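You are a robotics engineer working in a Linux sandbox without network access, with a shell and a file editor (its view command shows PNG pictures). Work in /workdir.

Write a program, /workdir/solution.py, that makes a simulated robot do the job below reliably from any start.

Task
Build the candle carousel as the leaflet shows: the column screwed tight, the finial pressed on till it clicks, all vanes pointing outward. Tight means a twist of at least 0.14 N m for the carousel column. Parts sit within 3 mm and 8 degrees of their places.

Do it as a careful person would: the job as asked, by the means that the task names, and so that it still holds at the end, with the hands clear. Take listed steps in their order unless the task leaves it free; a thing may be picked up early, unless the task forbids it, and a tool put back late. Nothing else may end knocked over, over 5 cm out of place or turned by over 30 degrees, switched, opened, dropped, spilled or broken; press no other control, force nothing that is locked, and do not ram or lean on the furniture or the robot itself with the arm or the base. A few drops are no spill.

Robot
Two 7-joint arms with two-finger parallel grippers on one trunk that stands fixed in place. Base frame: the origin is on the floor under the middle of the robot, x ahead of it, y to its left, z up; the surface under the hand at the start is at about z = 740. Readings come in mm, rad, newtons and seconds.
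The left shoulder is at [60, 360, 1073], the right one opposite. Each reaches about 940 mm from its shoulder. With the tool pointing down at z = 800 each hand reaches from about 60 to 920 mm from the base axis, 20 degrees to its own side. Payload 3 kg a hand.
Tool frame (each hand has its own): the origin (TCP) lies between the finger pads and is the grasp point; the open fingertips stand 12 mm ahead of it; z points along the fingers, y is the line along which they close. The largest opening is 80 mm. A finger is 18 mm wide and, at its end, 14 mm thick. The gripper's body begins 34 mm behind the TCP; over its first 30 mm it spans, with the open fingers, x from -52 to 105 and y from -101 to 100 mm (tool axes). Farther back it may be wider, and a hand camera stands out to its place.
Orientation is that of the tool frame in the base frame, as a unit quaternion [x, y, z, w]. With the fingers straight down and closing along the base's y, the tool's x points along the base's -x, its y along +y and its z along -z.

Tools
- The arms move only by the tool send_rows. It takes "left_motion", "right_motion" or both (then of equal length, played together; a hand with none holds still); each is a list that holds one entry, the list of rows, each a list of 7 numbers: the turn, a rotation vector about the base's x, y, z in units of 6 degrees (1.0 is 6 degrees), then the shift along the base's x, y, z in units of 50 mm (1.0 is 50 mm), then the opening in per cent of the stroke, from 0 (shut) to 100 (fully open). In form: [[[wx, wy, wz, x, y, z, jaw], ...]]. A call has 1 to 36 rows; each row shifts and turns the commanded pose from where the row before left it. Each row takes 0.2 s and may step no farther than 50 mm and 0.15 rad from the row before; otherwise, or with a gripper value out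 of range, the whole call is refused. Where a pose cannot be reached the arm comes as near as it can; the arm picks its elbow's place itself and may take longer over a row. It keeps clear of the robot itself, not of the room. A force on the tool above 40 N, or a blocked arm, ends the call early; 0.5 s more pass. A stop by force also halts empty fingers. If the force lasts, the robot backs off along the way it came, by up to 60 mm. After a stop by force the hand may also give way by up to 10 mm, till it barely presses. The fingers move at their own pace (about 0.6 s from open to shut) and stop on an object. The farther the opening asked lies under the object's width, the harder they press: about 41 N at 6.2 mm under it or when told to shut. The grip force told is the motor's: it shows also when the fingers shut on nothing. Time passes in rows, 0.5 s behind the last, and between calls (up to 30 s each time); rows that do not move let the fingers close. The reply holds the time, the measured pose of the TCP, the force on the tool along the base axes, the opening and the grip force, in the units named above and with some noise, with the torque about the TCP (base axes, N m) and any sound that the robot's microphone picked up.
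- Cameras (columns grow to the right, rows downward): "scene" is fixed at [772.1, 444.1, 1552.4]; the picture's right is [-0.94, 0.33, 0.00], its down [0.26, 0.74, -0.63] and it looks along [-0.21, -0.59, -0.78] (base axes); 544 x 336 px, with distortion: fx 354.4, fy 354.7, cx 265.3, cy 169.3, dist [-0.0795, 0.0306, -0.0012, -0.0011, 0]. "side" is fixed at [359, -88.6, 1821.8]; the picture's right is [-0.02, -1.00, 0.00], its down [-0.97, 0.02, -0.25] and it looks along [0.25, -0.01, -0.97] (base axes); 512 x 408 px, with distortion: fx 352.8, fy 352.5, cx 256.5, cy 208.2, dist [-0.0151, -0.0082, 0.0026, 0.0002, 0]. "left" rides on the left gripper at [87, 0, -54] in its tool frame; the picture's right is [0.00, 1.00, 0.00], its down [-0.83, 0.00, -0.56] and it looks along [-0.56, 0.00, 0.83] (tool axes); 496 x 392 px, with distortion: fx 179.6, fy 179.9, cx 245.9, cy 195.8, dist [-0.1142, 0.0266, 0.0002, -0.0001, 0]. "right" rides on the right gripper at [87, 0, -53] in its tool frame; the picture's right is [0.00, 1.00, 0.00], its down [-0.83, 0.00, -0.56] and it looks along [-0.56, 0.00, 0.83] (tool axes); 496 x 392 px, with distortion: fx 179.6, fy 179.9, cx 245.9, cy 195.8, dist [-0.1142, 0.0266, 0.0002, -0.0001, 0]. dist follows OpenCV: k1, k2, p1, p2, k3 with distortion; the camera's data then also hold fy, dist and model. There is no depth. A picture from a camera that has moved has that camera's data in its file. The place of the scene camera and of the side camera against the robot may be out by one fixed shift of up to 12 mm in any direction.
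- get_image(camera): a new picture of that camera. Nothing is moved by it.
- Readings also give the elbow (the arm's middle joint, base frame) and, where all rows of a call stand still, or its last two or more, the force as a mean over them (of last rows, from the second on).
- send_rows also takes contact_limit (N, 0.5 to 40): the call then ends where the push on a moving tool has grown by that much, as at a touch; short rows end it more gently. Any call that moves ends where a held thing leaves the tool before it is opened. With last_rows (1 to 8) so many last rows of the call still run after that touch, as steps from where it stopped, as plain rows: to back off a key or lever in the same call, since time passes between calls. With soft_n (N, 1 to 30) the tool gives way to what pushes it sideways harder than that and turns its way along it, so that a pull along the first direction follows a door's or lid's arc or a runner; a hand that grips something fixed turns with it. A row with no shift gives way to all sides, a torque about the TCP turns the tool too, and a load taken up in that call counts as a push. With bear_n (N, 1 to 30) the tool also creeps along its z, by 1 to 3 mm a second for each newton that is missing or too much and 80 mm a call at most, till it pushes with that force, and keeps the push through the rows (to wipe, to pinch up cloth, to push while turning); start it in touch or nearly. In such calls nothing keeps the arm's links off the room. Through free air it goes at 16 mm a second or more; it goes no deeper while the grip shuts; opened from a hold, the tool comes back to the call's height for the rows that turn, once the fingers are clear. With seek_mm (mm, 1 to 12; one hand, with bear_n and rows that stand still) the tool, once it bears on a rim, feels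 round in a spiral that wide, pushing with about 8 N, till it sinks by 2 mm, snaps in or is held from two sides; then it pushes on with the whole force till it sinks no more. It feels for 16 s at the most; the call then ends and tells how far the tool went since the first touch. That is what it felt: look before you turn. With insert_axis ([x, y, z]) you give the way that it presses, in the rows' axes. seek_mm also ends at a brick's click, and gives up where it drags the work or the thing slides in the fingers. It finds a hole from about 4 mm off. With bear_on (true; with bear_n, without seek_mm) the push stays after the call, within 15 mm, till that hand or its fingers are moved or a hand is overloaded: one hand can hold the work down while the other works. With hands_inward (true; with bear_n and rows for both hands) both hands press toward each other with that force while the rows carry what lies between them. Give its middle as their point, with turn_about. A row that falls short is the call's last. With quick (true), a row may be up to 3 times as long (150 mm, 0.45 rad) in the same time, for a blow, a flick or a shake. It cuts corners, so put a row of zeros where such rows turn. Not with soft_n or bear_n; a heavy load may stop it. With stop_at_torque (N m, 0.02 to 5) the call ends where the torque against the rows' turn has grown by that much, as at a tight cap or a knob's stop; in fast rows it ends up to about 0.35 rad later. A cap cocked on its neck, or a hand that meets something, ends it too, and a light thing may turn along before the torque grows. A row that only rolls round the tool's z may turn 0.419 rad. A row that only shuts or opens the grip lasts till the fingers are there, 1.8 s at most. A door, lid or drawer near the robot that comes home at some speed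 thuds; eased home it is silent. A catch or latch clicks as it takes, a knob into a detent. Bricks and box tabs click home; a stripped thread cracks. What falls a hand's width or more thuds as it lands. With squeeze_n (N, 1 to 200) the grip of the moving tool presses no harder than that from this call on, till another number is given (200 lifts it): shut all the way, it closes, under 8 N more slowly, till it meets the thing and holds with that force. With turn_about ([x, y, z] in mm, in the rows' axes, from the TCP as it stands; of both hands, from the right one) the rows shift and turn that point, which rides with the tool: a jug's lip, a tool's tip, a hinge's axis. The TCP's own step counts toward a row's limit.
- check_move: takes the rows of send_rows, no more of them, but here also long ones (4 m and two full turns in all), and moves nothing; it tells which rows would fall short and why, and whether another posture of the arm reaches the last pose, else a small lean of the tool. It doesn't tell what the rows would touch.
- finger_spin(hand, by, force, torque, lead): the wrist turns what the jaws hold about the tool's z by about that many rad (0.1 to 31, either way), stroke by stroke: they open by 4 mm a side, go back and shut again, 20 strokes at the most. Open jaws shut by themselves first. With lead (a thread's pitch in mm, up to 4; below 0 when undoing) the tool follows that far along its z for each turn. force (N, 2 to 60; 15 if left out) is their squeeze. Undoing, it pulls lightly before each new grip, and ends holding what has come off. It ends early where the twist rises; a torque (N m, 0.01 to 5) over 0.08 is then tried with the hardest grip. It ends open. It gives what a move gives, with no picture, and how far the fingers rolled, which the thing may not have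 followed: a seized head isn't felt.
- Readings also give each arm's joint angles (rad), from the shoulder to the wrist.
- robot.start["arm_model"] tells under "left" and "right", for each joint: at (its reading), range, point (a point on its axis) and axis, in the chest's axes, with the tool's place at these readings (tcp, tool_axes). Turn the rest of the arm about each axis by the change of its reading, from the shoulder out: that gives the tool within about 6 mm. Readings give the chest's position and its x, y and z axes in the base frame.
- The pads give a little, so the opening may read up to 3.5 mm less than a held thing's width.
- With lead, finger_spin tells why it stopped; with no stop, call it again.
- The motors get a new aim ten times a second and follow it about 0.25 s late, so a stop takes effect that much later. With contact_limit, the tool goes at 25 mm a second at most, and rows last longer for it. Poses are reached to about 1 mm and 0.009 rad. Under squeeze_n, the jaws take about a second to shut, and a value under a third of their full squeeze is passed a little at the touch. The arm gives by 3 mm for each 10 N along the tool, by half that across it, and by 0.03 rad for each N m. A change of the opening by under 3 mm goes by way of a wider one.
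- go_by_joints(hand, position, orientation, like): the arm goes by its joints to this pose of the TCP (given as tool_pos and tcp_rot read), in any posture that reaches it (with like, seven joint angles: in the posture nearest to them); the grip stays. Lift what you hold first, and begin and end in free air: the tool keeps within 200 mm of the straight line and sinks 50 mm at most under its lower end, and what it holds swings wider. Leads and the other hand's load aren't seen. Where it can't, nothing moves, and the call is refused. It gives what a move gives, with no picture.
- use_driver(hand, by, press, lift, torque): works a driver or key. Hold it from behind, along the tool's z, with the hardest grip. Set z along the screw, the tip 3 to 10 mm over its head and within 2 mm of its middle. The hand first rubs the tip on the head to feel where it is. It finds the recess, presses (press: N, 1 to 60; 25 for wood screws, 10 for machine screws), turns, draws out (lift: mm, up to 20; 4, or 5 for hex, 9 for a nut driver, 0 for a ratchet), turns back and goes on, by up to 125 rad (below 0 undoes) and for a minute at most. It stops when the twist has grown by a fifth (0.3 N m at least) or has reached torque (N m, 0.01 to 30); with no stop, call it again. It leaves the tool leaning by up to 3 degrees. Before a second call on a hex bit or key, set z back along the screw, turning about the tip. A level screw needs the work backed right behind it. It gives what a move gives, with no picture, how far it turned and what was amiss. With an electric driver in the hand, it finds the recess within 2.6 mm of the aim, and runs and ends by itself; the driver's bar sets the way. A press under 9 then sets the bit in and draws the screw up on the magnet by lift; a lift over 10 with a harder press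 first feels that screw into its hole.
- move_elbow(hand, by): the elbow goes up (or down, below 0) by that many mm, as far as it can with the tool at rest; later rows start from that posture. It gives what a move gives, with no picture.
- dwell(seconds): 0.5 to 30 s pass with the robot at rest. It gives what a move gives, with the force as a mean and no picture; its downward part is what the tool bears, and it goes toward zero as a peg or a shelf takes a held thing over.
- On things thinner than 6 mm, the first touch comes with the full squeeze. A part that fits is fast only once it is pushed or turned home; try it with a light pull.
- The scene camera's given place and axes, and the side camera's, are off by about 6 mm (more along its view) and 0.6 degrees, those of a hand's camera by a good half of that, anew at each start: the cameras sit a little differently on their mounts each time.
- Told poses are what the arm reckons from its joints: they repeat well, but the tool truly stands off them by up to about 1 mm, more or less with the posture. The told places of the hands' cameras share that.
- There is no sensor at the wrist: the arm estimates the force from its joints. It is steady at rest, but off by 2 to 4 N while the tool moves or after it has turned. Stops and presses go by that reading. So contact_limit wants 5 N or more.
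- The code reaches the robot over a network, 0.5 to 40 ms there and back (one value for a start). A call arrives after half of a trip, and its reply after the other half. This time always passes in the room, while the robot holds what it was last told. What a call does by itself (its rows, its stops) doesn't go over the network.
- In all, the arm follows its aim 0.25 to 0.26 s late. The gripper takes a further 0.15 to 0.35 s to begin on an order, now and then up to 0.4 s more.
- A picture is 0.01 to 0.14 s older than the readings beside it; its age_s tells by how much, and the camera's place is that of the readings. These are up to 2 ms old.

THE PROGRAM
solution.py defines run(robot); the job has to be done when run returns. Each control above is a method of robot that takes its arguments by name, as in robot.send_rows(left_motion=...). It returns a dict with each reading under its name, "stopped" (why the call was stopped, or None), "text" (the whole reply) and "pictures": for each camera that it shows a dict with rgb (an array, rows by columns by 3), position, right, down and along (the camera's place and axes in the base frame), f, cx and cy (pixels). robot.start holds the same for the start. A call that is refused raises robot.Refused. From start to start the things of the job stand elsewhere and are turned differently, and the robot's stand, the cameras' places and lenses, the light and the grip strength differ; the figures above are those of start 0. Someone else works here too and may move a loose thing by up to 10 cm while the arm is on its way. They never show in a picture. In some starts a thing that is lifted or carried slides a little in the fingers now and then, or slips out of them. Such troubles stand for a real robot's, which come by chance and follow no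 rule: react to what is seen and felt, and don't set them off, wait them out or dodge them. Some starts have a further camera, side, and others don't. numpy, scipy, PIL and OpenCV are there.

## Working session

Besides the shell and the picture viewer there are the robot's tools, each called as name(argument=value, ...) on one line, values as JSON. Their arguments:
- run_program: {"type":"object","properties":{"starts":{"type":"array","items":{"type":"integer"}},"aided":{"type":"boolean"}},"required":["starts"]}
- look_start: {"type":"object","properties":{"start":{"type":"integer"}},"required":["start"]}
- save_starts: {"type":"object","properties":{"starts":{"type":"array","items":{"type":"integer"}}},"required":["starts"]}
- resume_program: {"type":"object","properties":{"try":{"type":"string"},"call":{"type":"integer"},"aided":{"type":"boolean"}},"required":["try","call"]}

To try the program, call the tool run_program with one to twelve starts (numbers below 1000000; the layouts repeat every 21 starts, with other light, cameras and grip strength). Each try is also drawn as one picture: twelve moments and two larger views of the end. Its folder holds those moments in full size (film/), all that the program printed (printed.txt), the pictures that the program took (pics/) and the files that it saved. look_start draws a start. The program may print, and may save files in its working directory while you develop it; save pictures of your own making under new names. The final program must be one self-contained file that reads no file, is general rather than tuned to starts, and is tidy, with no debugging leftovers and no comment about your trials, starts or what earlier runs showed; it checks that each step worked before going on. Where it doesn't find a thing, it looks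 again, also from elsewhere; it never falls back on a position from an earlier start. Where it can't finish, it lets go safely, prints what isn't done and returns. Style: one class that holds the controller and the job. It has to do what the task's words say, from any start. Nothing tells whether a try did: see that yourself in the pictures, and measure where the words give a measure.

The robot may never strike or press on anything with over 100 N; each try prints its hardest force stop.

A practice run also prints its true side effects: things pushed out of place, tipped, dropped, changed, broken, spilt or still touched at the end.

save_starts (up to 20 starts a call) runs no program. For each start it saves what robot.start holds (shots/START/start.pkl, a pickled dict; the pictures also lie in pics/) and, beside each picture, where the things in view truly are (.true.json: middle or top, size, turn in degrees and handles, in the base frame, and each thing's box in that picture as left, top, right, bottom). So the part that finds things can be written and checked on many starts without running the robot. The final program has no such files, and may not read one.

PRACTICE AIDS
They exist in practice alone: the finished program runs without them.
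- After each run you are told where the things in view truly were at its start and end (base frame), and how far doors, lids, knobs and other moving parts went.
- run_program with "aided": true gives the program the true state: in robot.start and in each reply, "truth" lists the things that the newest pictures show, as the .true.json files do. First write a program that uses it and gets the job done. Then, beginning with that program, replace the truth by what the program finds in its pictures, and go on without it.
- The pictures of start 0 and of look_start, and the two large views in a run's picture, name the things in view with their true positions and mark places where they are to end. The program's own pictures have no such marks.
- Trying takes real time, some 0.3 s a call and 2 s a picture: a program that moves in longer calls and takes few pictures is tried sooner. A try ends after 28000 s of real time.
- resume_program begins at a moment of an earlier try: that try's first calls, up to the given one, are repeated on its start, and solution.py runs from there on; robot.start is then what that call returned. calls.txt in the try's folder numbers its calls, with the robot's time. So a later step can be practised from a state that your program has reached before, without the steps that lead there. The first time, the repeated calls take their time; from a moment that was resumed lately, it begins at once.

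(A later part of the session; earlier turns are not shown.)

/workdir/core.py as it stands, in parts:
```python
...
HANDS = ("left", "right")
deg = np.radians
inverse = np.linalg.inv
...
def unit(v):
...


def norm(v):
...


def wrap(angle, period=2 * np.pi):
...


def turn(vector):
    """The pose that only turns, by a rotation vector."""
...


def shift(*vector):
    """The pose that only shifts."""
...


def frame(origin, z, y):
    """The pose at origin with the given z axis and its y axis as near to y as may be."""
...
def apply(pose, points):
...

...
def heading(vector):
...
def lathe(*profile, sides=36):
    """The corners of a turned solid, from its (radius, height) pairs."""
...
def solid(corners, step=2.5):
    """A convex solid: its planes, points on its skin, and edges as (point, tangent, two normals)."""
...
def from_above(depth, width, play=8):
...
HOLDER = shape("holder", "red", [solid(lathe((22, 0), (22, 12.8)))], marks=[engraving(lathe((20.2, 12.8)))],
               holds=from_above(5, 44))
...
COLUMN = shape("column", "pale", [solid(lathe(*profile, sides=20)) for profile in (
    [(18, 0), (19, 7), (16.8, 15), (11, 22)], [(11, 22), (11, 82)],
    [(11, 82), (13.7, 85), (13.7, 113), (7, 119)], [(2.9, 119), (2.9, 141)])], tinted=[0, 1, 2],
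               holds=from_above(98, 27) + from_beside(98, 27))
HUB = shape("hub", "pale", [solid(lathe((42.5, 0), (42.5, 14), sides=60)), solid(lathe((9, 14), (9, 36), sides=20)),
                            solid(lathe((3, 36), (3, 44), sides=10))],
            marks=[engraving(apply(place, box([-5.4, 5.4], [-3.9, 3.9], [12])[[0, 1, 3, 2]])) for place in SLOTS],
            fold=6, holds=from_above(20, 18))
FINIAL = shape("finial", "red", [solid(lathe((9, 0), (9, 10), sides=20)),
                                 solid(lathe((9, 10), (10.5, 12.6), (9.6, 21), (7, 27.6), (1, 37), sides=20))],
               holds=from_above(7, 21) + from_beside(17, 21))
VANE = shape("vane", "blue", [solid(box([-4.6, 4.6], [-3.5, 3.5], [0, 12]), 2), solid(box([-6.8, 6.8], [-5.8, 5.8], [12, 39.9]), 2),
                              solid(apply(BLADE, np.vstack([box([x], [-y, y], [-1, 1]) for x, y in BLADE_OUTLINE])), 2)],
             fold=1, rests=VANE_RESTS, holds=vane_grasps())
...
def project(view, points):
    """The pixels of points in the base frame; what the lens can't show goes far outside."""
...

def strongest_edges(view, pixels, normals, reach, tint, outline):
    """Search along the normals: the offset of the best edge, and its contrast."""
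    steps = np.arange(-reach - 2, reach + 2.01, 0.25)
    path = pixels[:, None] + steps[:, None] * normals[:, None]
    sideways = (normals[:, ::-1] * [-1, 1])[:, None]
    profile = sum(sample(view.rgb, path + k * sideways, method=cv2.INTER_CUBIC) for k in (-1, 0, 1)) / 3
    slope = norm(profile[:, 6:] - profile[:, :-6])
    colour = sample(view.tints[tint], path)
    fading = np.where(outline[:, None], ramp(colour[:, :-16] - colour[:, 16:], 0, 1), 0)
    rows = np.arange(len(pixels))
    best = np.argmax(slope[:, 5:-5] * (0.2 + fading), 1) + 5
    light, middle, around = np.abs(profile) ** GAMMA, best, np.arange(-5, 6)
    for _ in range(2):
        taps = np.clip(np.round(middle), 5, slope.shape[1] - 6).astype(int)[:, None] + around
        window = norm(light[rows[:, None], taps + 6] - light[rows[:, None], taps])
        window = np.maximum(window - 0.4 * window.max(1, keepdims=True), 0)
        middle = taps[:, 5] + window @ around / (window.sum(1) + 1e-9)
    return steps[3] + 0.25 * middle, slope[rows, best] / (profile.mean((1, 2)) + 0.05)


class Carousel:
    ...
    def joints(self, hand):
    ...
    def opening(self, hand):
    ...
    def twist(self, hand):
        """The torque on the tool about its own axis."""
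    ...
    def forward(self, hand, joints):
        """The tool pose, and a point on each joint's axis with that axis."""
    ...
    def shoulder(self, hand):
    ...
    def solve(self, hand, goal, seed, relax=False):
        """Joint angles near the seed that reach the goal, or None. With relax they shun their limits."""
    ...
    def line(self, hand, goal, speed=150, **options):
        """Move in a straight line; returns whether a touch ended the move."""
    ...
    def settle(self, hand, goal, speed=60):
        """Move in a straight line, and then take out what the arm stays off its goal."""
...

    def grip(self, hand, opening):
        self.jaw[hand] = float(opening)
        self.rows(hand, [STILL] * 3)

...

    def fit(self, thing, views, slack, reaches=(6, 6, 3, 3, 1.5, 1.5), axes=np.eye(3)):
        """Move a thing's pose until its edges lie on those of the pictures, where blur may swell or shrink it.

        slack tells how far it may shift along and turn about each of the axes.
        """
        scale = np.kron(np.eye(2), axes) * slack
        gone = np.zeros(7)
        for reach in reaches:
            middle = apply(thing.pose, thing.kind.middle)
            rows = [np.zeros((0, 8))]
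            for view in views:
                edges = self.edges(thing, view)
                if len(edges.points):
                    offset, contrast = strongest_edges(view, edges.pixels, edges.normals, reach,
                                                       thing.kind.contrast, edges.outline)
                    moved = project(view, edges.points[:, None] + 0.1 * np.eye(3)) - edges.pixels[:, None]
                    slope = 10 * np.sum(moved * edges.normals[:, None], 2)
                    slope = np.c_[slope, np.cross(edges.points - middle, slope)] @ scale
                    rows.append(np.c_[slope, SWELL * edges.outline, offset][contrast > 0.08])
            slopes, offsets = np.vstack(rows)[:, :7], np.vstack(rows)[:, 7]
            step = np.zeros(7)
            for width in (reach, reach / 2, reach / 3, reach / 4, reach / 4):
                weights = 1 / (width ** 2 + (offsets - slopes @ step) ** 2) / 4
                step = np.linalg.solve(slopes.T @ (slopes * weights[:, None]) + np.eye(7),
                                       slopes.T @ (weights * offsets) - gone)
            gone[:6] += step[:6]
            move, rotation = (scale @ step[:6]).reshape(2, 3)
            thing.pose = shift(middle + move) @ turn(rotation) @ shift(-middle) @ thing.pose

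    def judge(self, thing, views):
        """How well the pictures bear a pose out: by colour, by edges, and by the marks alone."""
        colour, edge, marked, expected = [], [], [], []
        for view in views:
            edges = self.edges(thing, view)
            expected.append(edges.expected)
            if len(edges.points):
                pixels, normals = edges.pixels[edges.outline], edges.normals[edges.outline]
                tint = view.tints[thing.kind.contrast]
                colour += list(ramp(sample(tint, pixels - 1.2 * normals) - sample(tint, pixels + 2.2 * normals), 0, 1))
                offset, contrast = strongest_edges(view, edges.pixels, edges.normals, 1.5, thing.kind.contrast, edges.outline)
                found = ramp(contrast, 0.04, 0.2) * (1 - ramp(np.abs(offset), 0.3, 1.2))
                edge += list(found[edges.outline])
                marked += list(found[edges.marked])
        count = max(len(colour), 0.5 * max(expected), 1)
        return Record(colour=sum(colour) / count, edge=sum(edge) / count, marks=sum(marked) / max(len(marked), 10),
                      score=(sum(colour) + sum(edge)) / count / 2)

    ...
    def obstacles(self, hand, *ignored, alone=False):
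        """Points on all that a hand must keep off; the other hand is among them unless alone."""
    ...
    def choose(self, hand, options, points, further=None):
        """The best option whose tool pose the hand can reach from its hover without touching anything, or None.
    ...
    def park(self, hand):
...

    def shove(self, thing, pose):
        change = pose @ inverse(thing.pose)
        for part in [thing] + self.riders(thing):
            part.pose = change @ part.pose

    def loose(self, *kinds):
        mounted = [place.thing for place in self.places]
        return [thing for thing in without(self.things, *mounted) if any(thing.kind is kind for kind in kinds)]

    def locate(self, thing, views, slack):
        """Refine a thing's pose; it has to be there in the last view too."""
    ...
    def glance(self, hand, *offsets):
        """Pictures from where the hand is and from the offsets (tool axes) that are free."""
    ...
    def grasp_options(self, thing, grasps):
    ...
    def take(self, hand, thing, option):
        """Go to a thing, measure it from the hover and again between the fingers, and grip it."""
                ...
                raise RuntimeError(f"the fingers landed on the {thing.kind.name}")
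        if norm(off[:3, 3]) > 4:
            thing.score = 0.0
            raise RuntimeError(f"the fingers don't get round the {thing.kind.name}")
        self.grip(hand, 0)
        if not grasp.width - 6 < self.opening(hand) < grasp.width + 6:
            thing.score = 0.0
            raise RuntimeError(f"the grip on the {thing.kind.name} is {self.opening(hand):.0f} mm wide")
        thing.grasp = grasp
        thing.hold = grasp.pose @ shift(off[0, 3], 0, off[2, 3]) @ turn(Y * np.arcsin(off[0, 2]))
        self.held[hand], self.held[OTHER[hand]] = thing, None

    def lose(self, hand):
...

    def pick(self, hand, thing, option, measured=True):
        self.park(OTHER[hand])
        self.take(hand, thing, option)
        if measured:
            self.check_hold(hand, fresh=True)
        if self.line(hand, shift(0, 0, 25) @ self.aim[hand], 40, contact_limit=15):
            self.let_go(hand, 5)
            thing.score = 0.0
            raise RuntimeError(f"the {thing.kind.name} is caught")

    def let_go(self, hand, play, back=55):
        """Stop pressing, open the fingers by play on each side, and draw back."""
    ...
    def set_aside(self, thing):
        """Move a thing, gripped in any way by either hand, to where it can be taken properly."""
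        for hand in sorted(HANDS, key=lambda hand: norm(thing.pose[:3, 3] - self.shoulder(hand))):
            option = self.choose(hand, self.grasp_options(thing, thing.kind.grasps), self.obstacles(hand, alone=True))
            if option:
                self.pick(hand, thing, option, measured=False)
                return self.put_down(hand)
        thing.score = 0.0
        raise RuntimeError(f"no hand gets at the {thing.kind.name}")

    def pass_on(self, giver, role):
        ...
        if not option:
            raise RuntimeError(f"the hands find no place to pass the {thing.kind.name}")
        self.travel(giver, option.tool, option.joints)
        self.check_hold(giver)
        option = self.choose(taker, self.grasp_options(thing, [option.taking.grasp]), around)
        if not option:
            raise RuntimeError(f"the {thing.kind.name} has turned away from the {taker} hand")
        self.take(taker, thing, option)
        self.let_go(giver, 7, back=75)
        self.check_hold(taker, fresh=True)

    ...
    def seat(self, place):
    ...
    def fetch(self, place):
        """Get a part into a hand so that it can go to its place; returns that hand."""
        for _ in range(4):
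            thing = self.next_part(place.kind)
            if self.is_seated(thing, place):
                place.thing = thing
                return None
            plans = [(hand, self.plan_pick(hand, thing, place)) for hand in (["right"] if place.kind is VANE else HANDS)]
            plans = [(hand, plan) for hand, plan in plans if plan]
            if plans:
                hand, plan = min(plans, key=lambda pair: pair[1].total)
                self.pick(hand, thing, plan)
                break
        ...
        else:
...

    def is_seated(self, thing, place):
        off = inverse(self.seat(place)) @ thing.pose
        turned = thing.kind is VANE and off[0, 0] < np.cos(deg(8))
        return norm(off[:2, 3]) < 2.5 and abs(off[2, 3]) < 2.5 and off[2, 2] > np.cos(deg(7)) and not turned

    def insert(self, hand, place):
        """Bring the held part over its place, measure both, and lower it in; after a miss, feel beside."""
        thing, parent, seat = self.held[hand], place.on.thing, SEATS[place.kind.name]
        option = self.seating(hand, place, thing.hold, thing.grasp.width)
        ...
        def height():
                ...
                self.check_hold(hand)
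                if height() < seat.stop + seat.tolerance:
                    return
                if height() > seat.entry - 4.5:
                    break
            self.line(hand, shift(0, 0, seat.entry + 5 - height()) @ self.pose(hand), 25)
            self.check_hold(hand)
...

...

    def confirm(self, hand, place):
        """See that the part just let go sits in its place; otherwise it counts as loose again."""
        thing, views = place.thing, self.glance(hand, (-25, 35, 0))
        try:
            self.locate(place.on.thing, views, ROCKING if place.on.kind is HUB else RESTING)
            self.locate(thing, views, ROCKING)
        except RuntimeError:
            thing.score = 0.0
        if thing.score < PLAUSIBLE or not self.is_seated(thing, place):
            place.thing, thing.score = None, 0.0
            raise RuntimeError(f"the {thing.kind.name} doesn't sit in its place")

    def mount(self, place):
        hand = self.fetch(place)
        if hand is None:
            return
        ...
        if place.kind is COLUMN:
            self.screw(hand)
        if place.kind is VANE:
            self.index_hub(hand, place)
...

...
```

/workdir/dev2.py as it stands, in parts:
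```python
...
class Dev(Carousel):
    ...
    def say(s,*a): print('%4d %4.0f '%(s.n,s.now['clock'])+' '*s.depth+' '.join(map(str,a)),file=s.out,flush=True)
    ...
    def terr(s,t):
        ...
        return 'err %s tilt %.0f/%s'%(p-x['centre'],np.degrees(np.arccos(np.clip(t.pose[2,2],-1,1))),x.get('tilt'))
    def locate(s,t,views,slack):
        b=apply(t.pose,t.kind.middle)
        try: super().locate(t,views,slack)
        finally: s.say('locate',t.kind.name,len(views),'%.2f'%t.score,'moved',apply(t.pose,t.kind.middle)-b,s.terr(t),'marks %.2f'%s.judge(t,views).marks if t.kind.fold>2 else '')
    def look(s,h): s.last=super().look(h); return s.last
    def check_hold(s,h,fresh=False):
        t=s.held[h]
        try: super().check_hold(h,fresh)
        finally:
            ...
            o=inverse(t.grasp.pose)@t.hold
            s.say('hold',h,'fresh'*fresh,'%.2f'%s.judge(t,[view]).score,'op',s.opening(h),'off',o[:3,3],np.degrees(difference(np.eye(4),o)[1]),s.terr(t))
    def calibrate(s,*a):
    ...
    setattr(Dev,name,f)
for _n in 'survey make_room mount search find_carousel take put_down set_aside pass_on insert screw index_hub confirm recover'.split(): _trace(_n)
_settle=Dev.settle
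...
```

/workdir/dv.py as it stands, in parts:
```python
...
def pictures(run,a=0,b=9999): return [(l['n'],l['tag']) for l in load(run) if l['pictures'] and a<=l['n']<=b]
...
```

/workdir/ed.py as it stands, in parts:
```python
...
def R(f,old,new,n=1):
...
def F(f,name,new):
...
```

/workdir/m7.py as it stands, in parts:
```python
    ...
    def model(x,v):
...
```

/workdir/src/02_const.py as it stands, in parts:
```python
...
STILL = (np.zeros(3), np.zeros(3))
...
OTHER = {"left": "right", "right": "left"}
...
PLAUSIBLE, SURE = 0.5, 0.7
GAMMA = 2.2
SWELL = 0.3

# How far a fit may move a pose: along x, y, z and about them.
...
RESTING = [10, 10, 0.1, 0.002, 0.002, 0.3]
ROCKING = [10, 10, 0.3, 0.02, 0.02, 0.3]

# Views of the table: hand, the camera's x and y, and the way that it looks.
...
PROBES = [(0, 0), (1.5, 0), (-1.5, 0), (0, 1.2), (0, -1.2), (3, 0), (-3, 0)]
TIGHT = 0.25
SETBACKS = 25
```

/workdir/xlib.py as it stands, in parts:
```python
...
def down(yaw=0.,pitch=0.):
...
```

```bash
cd /workdir; python3 - <<'E'
from ed import *
R('02','\nSWELL = 0.3','')
F('20','fit','''
    def fit(self, thing, views, slack, reaches=(6, 6, 3, 3, 1.5, 1.5), axes=np.eye(3)):
        """Move a thing's pose until its edges lie on those of the pictures.

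        slack tells how far it may shift along and turn about each of the axes.
        """
        scale = np.kron(np.eye(2), axes) * slack
        gone = np.zeros(6)
        for reach in reaches:
            middle = apply(thing.pose, thing.kind.middle)
            rows = [np.zeros((0, 7))]
            for view in views:
                edges = self.edges(thing, view)
                if len(edges.points):
                    offset, contrast = strongest_edges(view, edges, reach, thing.kind.contrast)
                    moved = project(view, edges.points[:, None] + 0.1 * np.eye(3)) - edges.pixels[:, None]
                    slope = 10 * np.sum(moved * edges.normals[:, None], 2)
                    slope = np.c_[slope, np.cross(edges.points - middle, slope)] @ scale
                    rows.append(np.c_[slope, offset][contrast > 0.08])
            slopes, offsets, step = np.vstack(rows)[:, :6], np.vstack(rows)[:, 6], np.zeros(6)
            for width in (reach, reach / 2, reach / 3, reach / 4, reach / 4):
                weights = 1 / (width ** 2 + (offsets - slopes @ step) ** 2) / 4
                step = np.linalg.solve(slopes.T @ (slopes * weights[:, None]) + np.eye(6),
                                       slopes.T @ (weights * offsets) - gone)
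            gone += step
            move, rotation = (scale @ step).reshape(2, 3)
            thing.pose = shift(middle + move) @ turn(rotation) @ shift(-middle) @ thing.pose
''')
R('20','strongest_edges(view, edges.pixels, edges.normals, 1.5, thing.kind.contrast, edges.outline)','strongest_edges(view, edges, 1.5, thing.kind.contrast)')
R('07','def strongest_edges(view, pixels, normals, reach, tint, outline):','def strongest_edges(view, edges, reach, tint):')
R('07','''    steps = np.arange(-reach - 2''','''    pixels, normals, outline = edges.pixels, edges.normals, edges.outline
    steps = np.arange(-reach - 2''')
R('06','[solid(lathe((9, 0), (9, 10), sides=20)),','[solid(lathe((9.2, 0), (9.2, 10), sides=20)),')
R('06','(9, 10), (10.5, 12.6), (9.6, 21), (7, 27.6), (1, 37)','(9.2, 10), (10.7, 12.6), (9.8, 21), (7.2, 27.6), (1, 37)')
R('06','from_above(98, 27) +','from_above(100, 27) +')

F('40','locate','''
    def glimpse(self, thing, views, slack):
        """Refine a thing's pose; returns whether it is there, in the last view too."""
        before = thing.pose
        self.fit(thing, views, slack)
        score = min(self.judge(thing, views).score, self.judge(thing, views[-1:]).score + 0.1)
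        found, thing.pose = thing.pose, before
        if score > PLAUSIBLE:
            self.shove(thing, found)
        return score > PLAUSIBLE

    def locate(self, thing, views, slack):
        if not self.glimpse(thing, views, slack):
            thing.score = 0.0
            raise RuntimeError(f"the {thing.kind.name} isn't where it was")
''')
F('40','shove','''
    def shove(self, thing, pose):
        """Note a thing's new pose, for all that it bears and for the hand that holds it."""
        change = pose @ inverse(thing.pose)
        for part in [thing] + self.riders(thing):
            part.pose = change @ part.pose
        for hand in HANDS:
            if self.held[hand] is thing:
                thing.hold = inverse(pose) @ self.pose(hand)
''')
F('40','orient','''
    def orient(self, thing, views, most=180):
        """Turn a round thing, by so many degrees at most, until its openings and what it bears agree with the views."""
        start, riders = thing.pose, [part for part in self.riders(thing) if part.kind is HOLDER or part.kind is VANE]
        views = sorted(views, key=lambda view: -len(self.edges(thing, view).points))[:3]

        def agreement(angle):
            self.shove(thing, start @ turn(Z * angle))
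            return (self.judge(thing, views).marks + sum(self.judge(part, views).colour for part in riders)
                    - 0.02 * abs(angle))

        most = min(most, 180 if riders else 180 // thing.kind.fold)
        self.shove(thing, start @ turn(Z * max(deg(np.arange(-most, most, 3)), key=agreement)))
        self.glimpse(thing, sorted(views, key=lambda view: self.judge(thing, [view]).score), RESTING)
''')
F('50','check_hold','''
    def check_hold(self, hand):
        """See that the hand still holds its thing, and whether that has slid or turned in the fingers."""
        thing, view = self.held[hand], self.look(hand)
        if self.opening(hand) < 0.6 * thing.grasp.width:
            raise RuntimeError(f"the {self.lose(hand).kind.name} slipped out")
        before = view.tool @ inverse(thing.hold)

        def match(way, length, slack, handicap):
            thing.pose = shift(way * length) @ before
            self.fit(thing, [view], slack, axes=frame(np.zeros(3), way, view.tool[:3, 1])[:3, :3])
            return self.judge(thing, [view]).score - handicap, thing.pose

        ahead, across = view.tool[:3, 2], view.tool[:3, 1]
        matches = [match(ahead, 0, [0.15, 0.1, 0.1, 0.003, 0.003, 0.003], 0)]
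        for slack, handicap in (([0.15, 0.1, 4, 0.003, 0.003, 0.003], 0.05), ([0.5, 0.1, 4, 0.003, 0.2, 0.003], 0.1)):
            if max(score for score, _ in matches) < 0.8:
                matches += [match(way, length, slack, handicap) for length in (0, 3, 6, 9)
                            for way in (ahead, unit(across * across[2] - Z))]
        score, pose = max(matches, key=lambda pair: pair[0])
        thing.pose = self.pose(hand) @ inverse(inverse(pose) @ view.tool if score > PLAUSIBLE else thing.hold)
        self.shove(thing, thing.pose)
''')
R('50','''    def pick(self, hand, thing, option, measured=True):
        self.park(OTHER[hand])
        self.take(hand, thing, option)
        if measured:
            self.check_hold(hand, self.look(hand), fresh=True)
'''.replace('self.look(hand), ',''),'''    def pick(self, hand, thing, option):
        self.park(OTHER[hand])
        self.take(hand, thing, option)
''')
R('50','self.pick(hand, thing, option, measured=False)','self.pick(hand, thing, option)')
R('50','''        self.let_go(giver, 7, back=75)
        self.check_hold(taker, fresh=True)''','''        self.let_go(giver, 7, back=75)''')
R('50','''        thing.grasp = grasp
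''','''        off = inverse(thing.pose @ grasp.pose) @ self.pose(hand) if not self.held[OTHER[hand]] else off
        thing.grasp = grasp
''')
R('10','''    def grip(self, hand, opening):
        self.jaw[hand] = float(opening)
        self.rows(hand, [STILL] * 3)''','''    def grip(self, hand, opening, squeeze=200):
        self.jaw[hand] = float(opening)
        self.rows(hand, [STILL] * 3, squeeze_n=squeeze)''')
R('02','TIGHT = 0.25','PITCH = 1.5 / (2 * np.pi)')
F('60','is_seated','''
    def is_seated(self, thing, place):
        """Whether a part is in its place; the column may still have to be screwed down."""
        off = inverse(self.seat(place)) @ thing.pose
        turned = thing.kind is VANE and off[0, 0] < np.cos(deg(8))
        return (norm(off[:2, 3]) < 2.5 and -2.5 < off[2, 3] < (8 if thing.kind is COLUMN else 2.5)
                and off[2, 2] > np.cos(deg(7)) and not turned)
''')
F('60','screw','''
    def screw(self, hand, place, free):
        """Turn the gripped column down until it is tight; for the first free rad it surely runs freely.

        The hand presses so that the base stays. When the column is home, the twist grows until the fingers slip and
        sink on it or the base turns along; either takes well over the twist that is asked for.
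        """
        base, (low, high) = self.base.thing, self.model[hand]["range"][6]
        sense = np.sign(self.forward(hand, self.joints(hand))[2][6] @ self.aim[hand][:3, 2])

        def room(way):
            joint = self.joints(hand)[6]
            return max(0.0, (high - joint if way * sense > 0 else joint - low) - 0.5)

        def press(depth):
            self.line(hand, shift(0, 0, self.pose(hand)[2, 3] - self.aim[hand][2, 3] - depth) @ self.aim[hand], 20)

        for _ in range(12):
            self.grip(hand, 0, squeeze=30)
            press(3.5 if free > 4 else 6)
            if free > 0.4:
                start = room(1)
                self.roll(hand, min(start, free), 0.25, stop_at_torque=0.4)
                free -= start - room(1)
            else:
                level, yaw = self.pose(hand)[2, 3], heading(base.pose[:3, 0])
                while room(1) > 0.3 and not self.tight:
                    self.roll(hand, 0.3, 0.15)
                    level -= 0.3 * PITCH
                    self.orient(base, [self.look(hand)], most=24)
                    self.tight = level - self.pose(hand)[2, 3] > 2.2 or wrap(yaw - heading(base.pose[:3, 0])) > deg(9)
            press(0)
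            if self.tight:
                return
            self.grip(hand, 40)
            self.roll(hand, -min(room(-1), 5.0), 0.41)
            self.glimpse(base, [self.look(hand)], RESTING)
            middle = apply(self.seat(place), (112 + max(0, free + 5) * PITCH) * Z)
            self.settle(hand, shift(middle - self.aim[hand][:3, 3]) @ self.aim[hand], 20)
        raise RuntimeError("the column doesn't get tight")

    def tighten(self, place):
        """Grip the column that stands on its stud, and screw it home."""
        grasps = [grasp for grasp in COLUMN.grasps if grasp.cost == 0]
        for hand in sorted(HANDS, key=lambda hand: norm(place.thing.pose[:3, 3] - self.shoulder(hand))):
            option = self.choose(hand, self.grasp_options(place.thing, grasps), self.obstacles(hand, alone=True))
            if option:
                self.park(OTHER[hand])
                self.take(hand, place.thing, option)
                self.held[hand] = None
                self.screw(hand, place, 0)
                self.let_go(hand, 5)
                return self.confirm(hand, place)
        raise RuntimeError("no hand gets at the column")
''')
F('60','confirm','''
    def confirm(self, hand, place):
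        """See that the part just let go sits in its place; otherwise it counts as loose again."""
        thing, views = place.thing, self.glance(hand, (-25, 35, 0))
        self.glimpse(self.base.thing if place.kind is HUB else place.on.thing, views,
                     ROCKING if place.on.kind is HUB else RESTING)
        if not self.glimpse(thing, views, UPRIGHT if place.kind is COLUMN else ROCKING) or not self.is_seated(thing, place):
            place.thing, thing.score = None, 0.0
            raise RuntimeError(f"the {thing.kind.name} doesn't sit in its place")
        if place.kind is COLUMN:
            self.tight = self.tight and thing.pose[2, 3] - self.seat(place)[2, 3] < 1.5
''')
R('02','ROCKING = [10, 10, 0.3, 0.02, 0.02, 0.3]','ROCKING = [10, 10, 0.3, 0.02, 0.02, 0.3]\nUPRIGHT = [10, 10, 5, 0.002, 0.002, 0.3]')
R('60','''        hand = self.fetch(place)
        if hand is None:''','''        if place.kind is HUB and not self.tight:
            return self.tighten(place.on)
        hand = self.fetch(place)
        if hand is None:''')
R('60','            self.screw(hand)\n','            self.screw(hand, place, free=18)\n')
R('60','''                if height() < seat.stop + seat.tolerance:
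                    return
''','''                if "snap" in self.sounds if thing.kind is FINIAL else height() < seat.stop + seat.tolerance:
                    return
''')
R('60','''                if height() > seat.entry - 4.5:
                    break
''','''                if height() > seat.entry - 4.5 and thing.kind is not FINIAL:
                    break
''')
R('dev2.py','''    def locate(s,t,views,slack):
        b=apply(t.pose,t.kind.middle)
        try: super().locate(t,views,slack)
        finally: s.say('locate',t.kind.name,len(views),'%.2f'%t.score,'moved',apply(t.pose,t.kind.middle)-b,s.terr(t),'marks %.2f'%s.judge(t,views).marks if t.kind.fold>2 else '')''','''    def glimpse(s,t,views,slack):
        b=apply(t.pose,t.kind.middle); r=super().glimpse(t,views,slack)
        s.say('locate' if r else 'MISSED',t.kind.name,len(views),'%.2f/%.2f'%(s.judge(t,views).score,s.judge(t,views[-1:]).score),'moved',apply(t.pose,t.kind.middle)-b,s.terr(t)); return r
    def roll(s,h,angle,*a,**k):
        z=s.pose(h)[2,3]; r=super().roll(h,angle,*a,**k)
        if angle>0: s.say('rolled %.1f z %.1f %+.1f'%(angle,s.pose(h)[2,3],s.pose(h)[2,3]-z),'F',s.now[h+'_ft_force'][2],'tz %.2f'%s.twist(h),[(x['centre'][2],x['yaw']) for x in s.now.get('truth',[]) if 'carousel' in x['name']])
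        return r''')
R('dev2.py','''    def check_hold(s,h,fresh=False):
        t=s.held[h]
        try: super().check_hold(h,fresh)''','''    def check_hold(s,h):
        t=s.held[h]
        try: super().check_hold(h)''')
R('dev2.py',"'fresh'*fresh,","")
R('dev2.py',"insert screw","insert screw tighten")
E
python3 mk.py -n 6
```

```text
(no output)
```

run_program(starts=[9,3,10,14], aided=true)

```text
start 9: the program ran to its end; ended at 1088 s after 873 calls; force stops 0; side effects: carousel vane is still touched; carousel vane does not stay where it was left; picture: runs/020_start9/film.png
truly, at the start (base frame, mm): carousel base middle [587.0, -150.0, 758.0], turned -90.0 degrees; tealight holder middle [516.0, 151.0, 746.0], turned 170.0 degrees; tall tealight middle [725.0, 16.0, 749.0], turned -137.0 degrees; tealight holder middle [396.0, -148.0, 746.0], turned -141.0 degrees; tall tealight middle [551.0, -12.0, 749.0], turned 133.0 degrees; tealight holder middle [479.0, -13.0, 746.0], turned 161.0 degrees; tall tealight middle [634.0, -4.0, 749.0], turned 5.0 degrees; vane hub middle [392.0, -380.0, 762.0], turned -130.0 degrees; blue vane middle [394.0, -242.0, 751.0], turned -176.0 degrees; blue vane middle [604.0, -286.0, 751.0], turned 169.0 degrees; blue vane middle [530.0, -407.0, 751.0], turned -50.0 degrees; blue vane middle [539.0, -532.0, 751.0], turned -171.0 degrees; blue vane middle [628.0, -551.0, 751.0], turned 132.0 degrees; blue vane middle [832.0, -458.0, 751.0], turned -12.0 degrees; carousel column middle [440.0, -521.0, 811.0], turned -28.0 degrees; red finial middle [716.0, -177.0, 758.0], turned 107.0 degrees
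truly, at the end (base frame, mm): carousel base middle [587.0, -151.0, 758.0], turned -89.0 degrees; tealight holder middle [559.0, -202.0, 766.0], turned 175.0 degrees; tall tealight middle [559.0, -202.0, 772.0], turned -126.0 degrees; tealight holder middle [556.0, -102.0, 766.0], turned -144.0 degrees; tall tealight middle [645.0, -151.0, 772.0], turned 147.0 degrees; tealight holder middle [645.0, -150.0, 766.0], turned 161.0 degrees; tall tealight middle [556.0, -101.0, 772.0], turned 15.0 degrees; vane hub middle [587.0, -151.0, 971.0], turned -98.0 degrees; blue vane middle [637.0, -190.0, 969.0], turned -38.0 degrees; blue vane middle [528.0, -175.0, 969.0], turned -158.0 degrees; blue vane middle [578.0, -214.0, 969.0], turned -98.0 degrees; blue vane middle [645.0, -127.0, 969.0], turned 22.0 degrees; blue vane middle [537.0, -113.0, 970.0], turned 142.0 degrees; blue vane middle [595.0, -89.0, 970.0], turned 82.0 degrees; carousel column middle [587.0, -151.0, 835.0], turned -34.0 degrees; red finial middle [587.0, -151.0, 1003.0], turned 162.0 degrees
Setback: the vane isn't where it was.
Setback: the vane doesn't sit in its place.
Setback: there is no place to put the vane down.
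Setback: there is no place to put the vane down.
Setback: there is no place to put the vane down.
Setback: there is no place to put the vane down.

start 3: the program ran to its end; ended at 1141 s after 908 calls; force stops 0; side effects: carousel vane is still touched; picture: runs/020_start3/film.png
truly, at the start (base frame, mm): carousel base middle [587.0, -150.0, 758.0], turned -90.0 degrees; tealight holder middle [405.0, 118.0, 746.0], turned 131.0 degrees; tall tealight middle [393.0, -193.0, 749.0], turned 59.0 degrees; tealight holder middle [597.0, 212.0, 746.0], turned -84.0 degrees; tall tealight middle [627.0, 105.0, 749.0], turned 101.0 degrees; tealight holder middle [698.0, 26.0, 746.0], turned 141.0 degrees; tall tealight middle [737.0, -103.0, 749.0], turned -139.0 degrees; vane hub middle [428.0, -282.0, 762.0], turned -89.0 degrees; blue vane middle [646.0, -327.0, 765.0], turned -91.0 degrees; blue vane middle [696.0, -328.0, 765.0], turned -91.0 degrees; blue vane middle [600.0, 38.0, 751.0], turned 16.0 degrees; blue vane middle [594.0, -527.0, 751.0], turned 35.0 degrees; blue vane middle [837.0, -419.0, 751.0], turned 90.0 degrees; blue vane middle [430.0, -487.0, 751.0], turned 1.0 degrees; carousel column middle [387.0, -370.0, 811.0], turned -129.0 degrees; red finial middle [494.0, -383.0, 758.0], turned -100.0 degrees
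truly, at the end (base frame, mm): carousel base middle [593.0, -151.0, 758.0], turned -97.0 degrees; tealight holder middle [570.0, -98.0, 766.0], turned 116.0 degrees; tall tealight middle [570.0, -99.0, 772.0], turned 47.0 degrees; tealight holder middle [558.0, -198.0, 766.0], turned -85.0 degrees; tall tealight middle [558.0, -199.0, 772.0], turned 97.0 degrees; tealight holder middle [650.0, -157.0, 766.0], turned 127.0 degrees; tall tealight middle [651.0, -157.0, 772.0], turned -147.0 degrees; vane hub middle [593.0, -151.0, 903.0], turned -31.0 degrees; blue vane middle [380.0, 120.0, 776.0], turned -30.0 degrees; blue vane middle [538.0, -182.0, 903.0], turned -151.0 degrees; blue vane middle [592.0, -214.0, 901.0], turned -91.0 degrees; blue vane middle [594.0, -88.0, 903.0], turned 89.0 degrees; blue vane middle [647.0, -183.0, 900.0], turned -31.0 degrees; blue vane middle [648.0, -121.0, 901.0], turned 29.0 degrees; carousel column middle [593.0, -151.0, 835.0], turned -130.0 degrees; red finial middle [594.0, -152.0, 936.0], turned -31.0 degrees
Setback: the holder isn't where it was.
Setback: the vane isn't where it was.
Setback: the vane doesn't go into its place.
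Setback: the right hand has no clear way.
Setback: go_by_joints was refused: it found no way there; nothing moved.
Setback: go_by_joints was refused: it found no way there; nothing moved.

start 10: the program ran to its end; ended at 1046 s after 821 calls; force stops 0; side effects: none; picture: runs/020_start10/film.png
truly, at the start (base frame, mm): carousel base middle [590.0, -205.0, 758.0], turned -86.0 degrees; tealight holder middle [462.0, -69.0, 746.0], turned 6.0 degrees; tall tealight middle [383.0, 118.0, 749.0], turned 102.0 degrees; tealight holder middle [558.0, 27.0, 746.0], turned -40.0 degrees; tall tealight middle [507.0, 175.0, 749.0], turned 32.0 degrees; tealight holder middle [659.0, -6.0, 746.0], turned 32.0 degrees; tall tealight middle [730.0, -100.0, 749.0], turned 20.0 degrees; vane hub middle [395.0, -199.0, 762.0], turned -106.0 degrees; blue vane middle [656.0, -626.0, 751.0], turned -125.0 degrees; blue vane middle [833.0, -525.0, 751.0], turned -1.0 degrees; blue vane middle [383.0, -445.0, 751.0], turned 147.0 degrees; blue vane middle [591.0, -389.0, 751.0], turned 77.0 degrees; blue vane middle [410.0, -548.0, 751.0], turned 63.0 degrees; blue vane middle [712.0, -218.0, 751.0], turned 96.0 degrees; carousel column middle [453.0, -328.0, 811.0], turned 91.0 degrees; red finial middle [491.0, -416.0, 758.0], turned -175.0 degrees
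truly, at the end (base frame, mm): carousel base middle [590.0, -205.0, 758.0], turned -92.0 degrees; tealight holder middle [649.0, -206.0, 766.0], turned -4.0 degrees; tall tealight middle [563.0, -154.0, 772.0], turned 101.0 degrees; tealight holder middle [559.0, -255.0, 766.0], turned -55.0 degrees; tall tealight middle [559.0, -255.0, 772.0], turned 27.0 degrees; tealight holder middle [563.0, -154.0, 766.0], turned 21.0 degrees; tall tealight middle [649.0, -206.0, 772.0], turned 16.0 degrees; vane hub middle [590.0, -205.0, 903.0], turned -48.0 degrees; blue vane middle [548.0, -158.0, 901.0], turned 132.0 degrees; blue vane middle [652.0, -193.0, 902.0], turned 12.0 degrees; blue vane middle [632.0, -252.0, 902.0], turned -48.0 degrees; blue vane middle [570.0, -265.0, 902.0], turned -108.0 degrees; blue vane middle [610.0, -145.0, 902.0], turned 72.0 degrees; blue vane middle [528.0, -218.0, 901.0], turned -168.0 degrees; carousel column middle [590.0, -205.0, 835.0], turned 79.0 degrees; red finial middle [590.0, -205.0, 936.0], turned -114.0 degrees
Setback: the vane isn't where it was.
Setback: the vane doesn't sit in its place.
The carousel is built.

start 14: the program ran to its end; ended at 1321 s after 1027 calls; force stops 1, the hardest at 40 N; side effects: none; picture: runs/020_start14/film.png
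truly, at the start (base frame, mm): carousel base middle [509.0, -170.0, 758.0], turned -8.0 degrees; tealight holder middle [795.0, 123.0, 746.0], turned -146.0 degrees; tall tealight middle [633.0, -18.0, 749.0], turned 99.0 degrees; tealight holder middle [445.0, 39.0, 746.0], turned -27.0 degrees; tall tealight middle [521.0, 14.0, 749.0], turned 66.0 degrees; tealight holder middle [585.0, 93.0, 746.0], turned 30.0 degrees; tall tealight middle [712.0, -114.0, 749.0], turned -88.0 degrees; vane hub middle [534.0, -392.0, 762.0], turned -87.0 degrees; blue vane middle [321.0, -464.0, 751.0], turned -171.0 degrees; blue vane middle [758.0, -217.0, 751.0], turned -95.0 degrees; blue vane middle [683.0, -236.0, 751.0], turned -107.0 degrees; blue vane middle [424.0, -571.0, 751.0], turned -32.0 degrees; blue vane middle [631.0, -635.0, 751.0], turned -140.0 degrees; blue vane middle [554.0, -502.0, 751.0], turned 73.0 degrees; carousel column middle [413.0, -373.0, 811.0], turned 17.0 degrees; red finial middle [729.0, -621.0, 758.0], turned 103.0 degrees
truly, at the end (base frame, mm): carousel base middle [510.0, -169.0, 758.0], turned -9.0 degrees; tealight holder middle [456.0, -190.0, 766.0], turned -141.0 degrees; tall tealight middle [518.0, -113.0, 772.0], turned 90.0 degrees; tealight holder middle [556.0, -206.0, 766.0], turned -21.0 degrees; tall tealight middle [555.0, -206.0, 772.0], turned 57.0 degrees; tealight holder middle [518.0, -113.0, 766.0], turned 23.0 degrees; tall tealight middle [456.0, -189.0, 772.0], turned -86.0 degrees; vane hub middle [510.0, -169.0, 903.0], turned -21.0 degrees; blue vane middle [461.0, -209.0, 903.0], turned -141.0 degrees; blue vane middle [521.0, -232.0, 901.0], turned -81.0 degrees; blue vane middle [451.0, 120.0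, 777.0], turned 86.0 degrees; blue vane middle [559.0, -129.0, 900.0], turned 40.0 degrees; blue vane middle [499.0, -107.0, 903.0], turned 100.0 degrees; blue vane middle [569.0, -192.0, 900.0], turned -21.0 degrees; carousel column middle [510.0, -169.0, 835.0], turned 18.0 degrees; red finial middle [511.0, -170.0, 936.0], turned 172.0 degrees
Setback: the right hand was stopped: stopped in row 10 (right hand): the force on the tool passed its limit at 40 N (the readings are from after the stop); the commanded pose is now the measured one.
Setback: the right hand has no clear way.
Setback: the right hand has no clear way.
Setback: the right hand has no clear way.
Setback: the right hand has no clear way.
Setback: the vane can't be gripped as its place needs.
```

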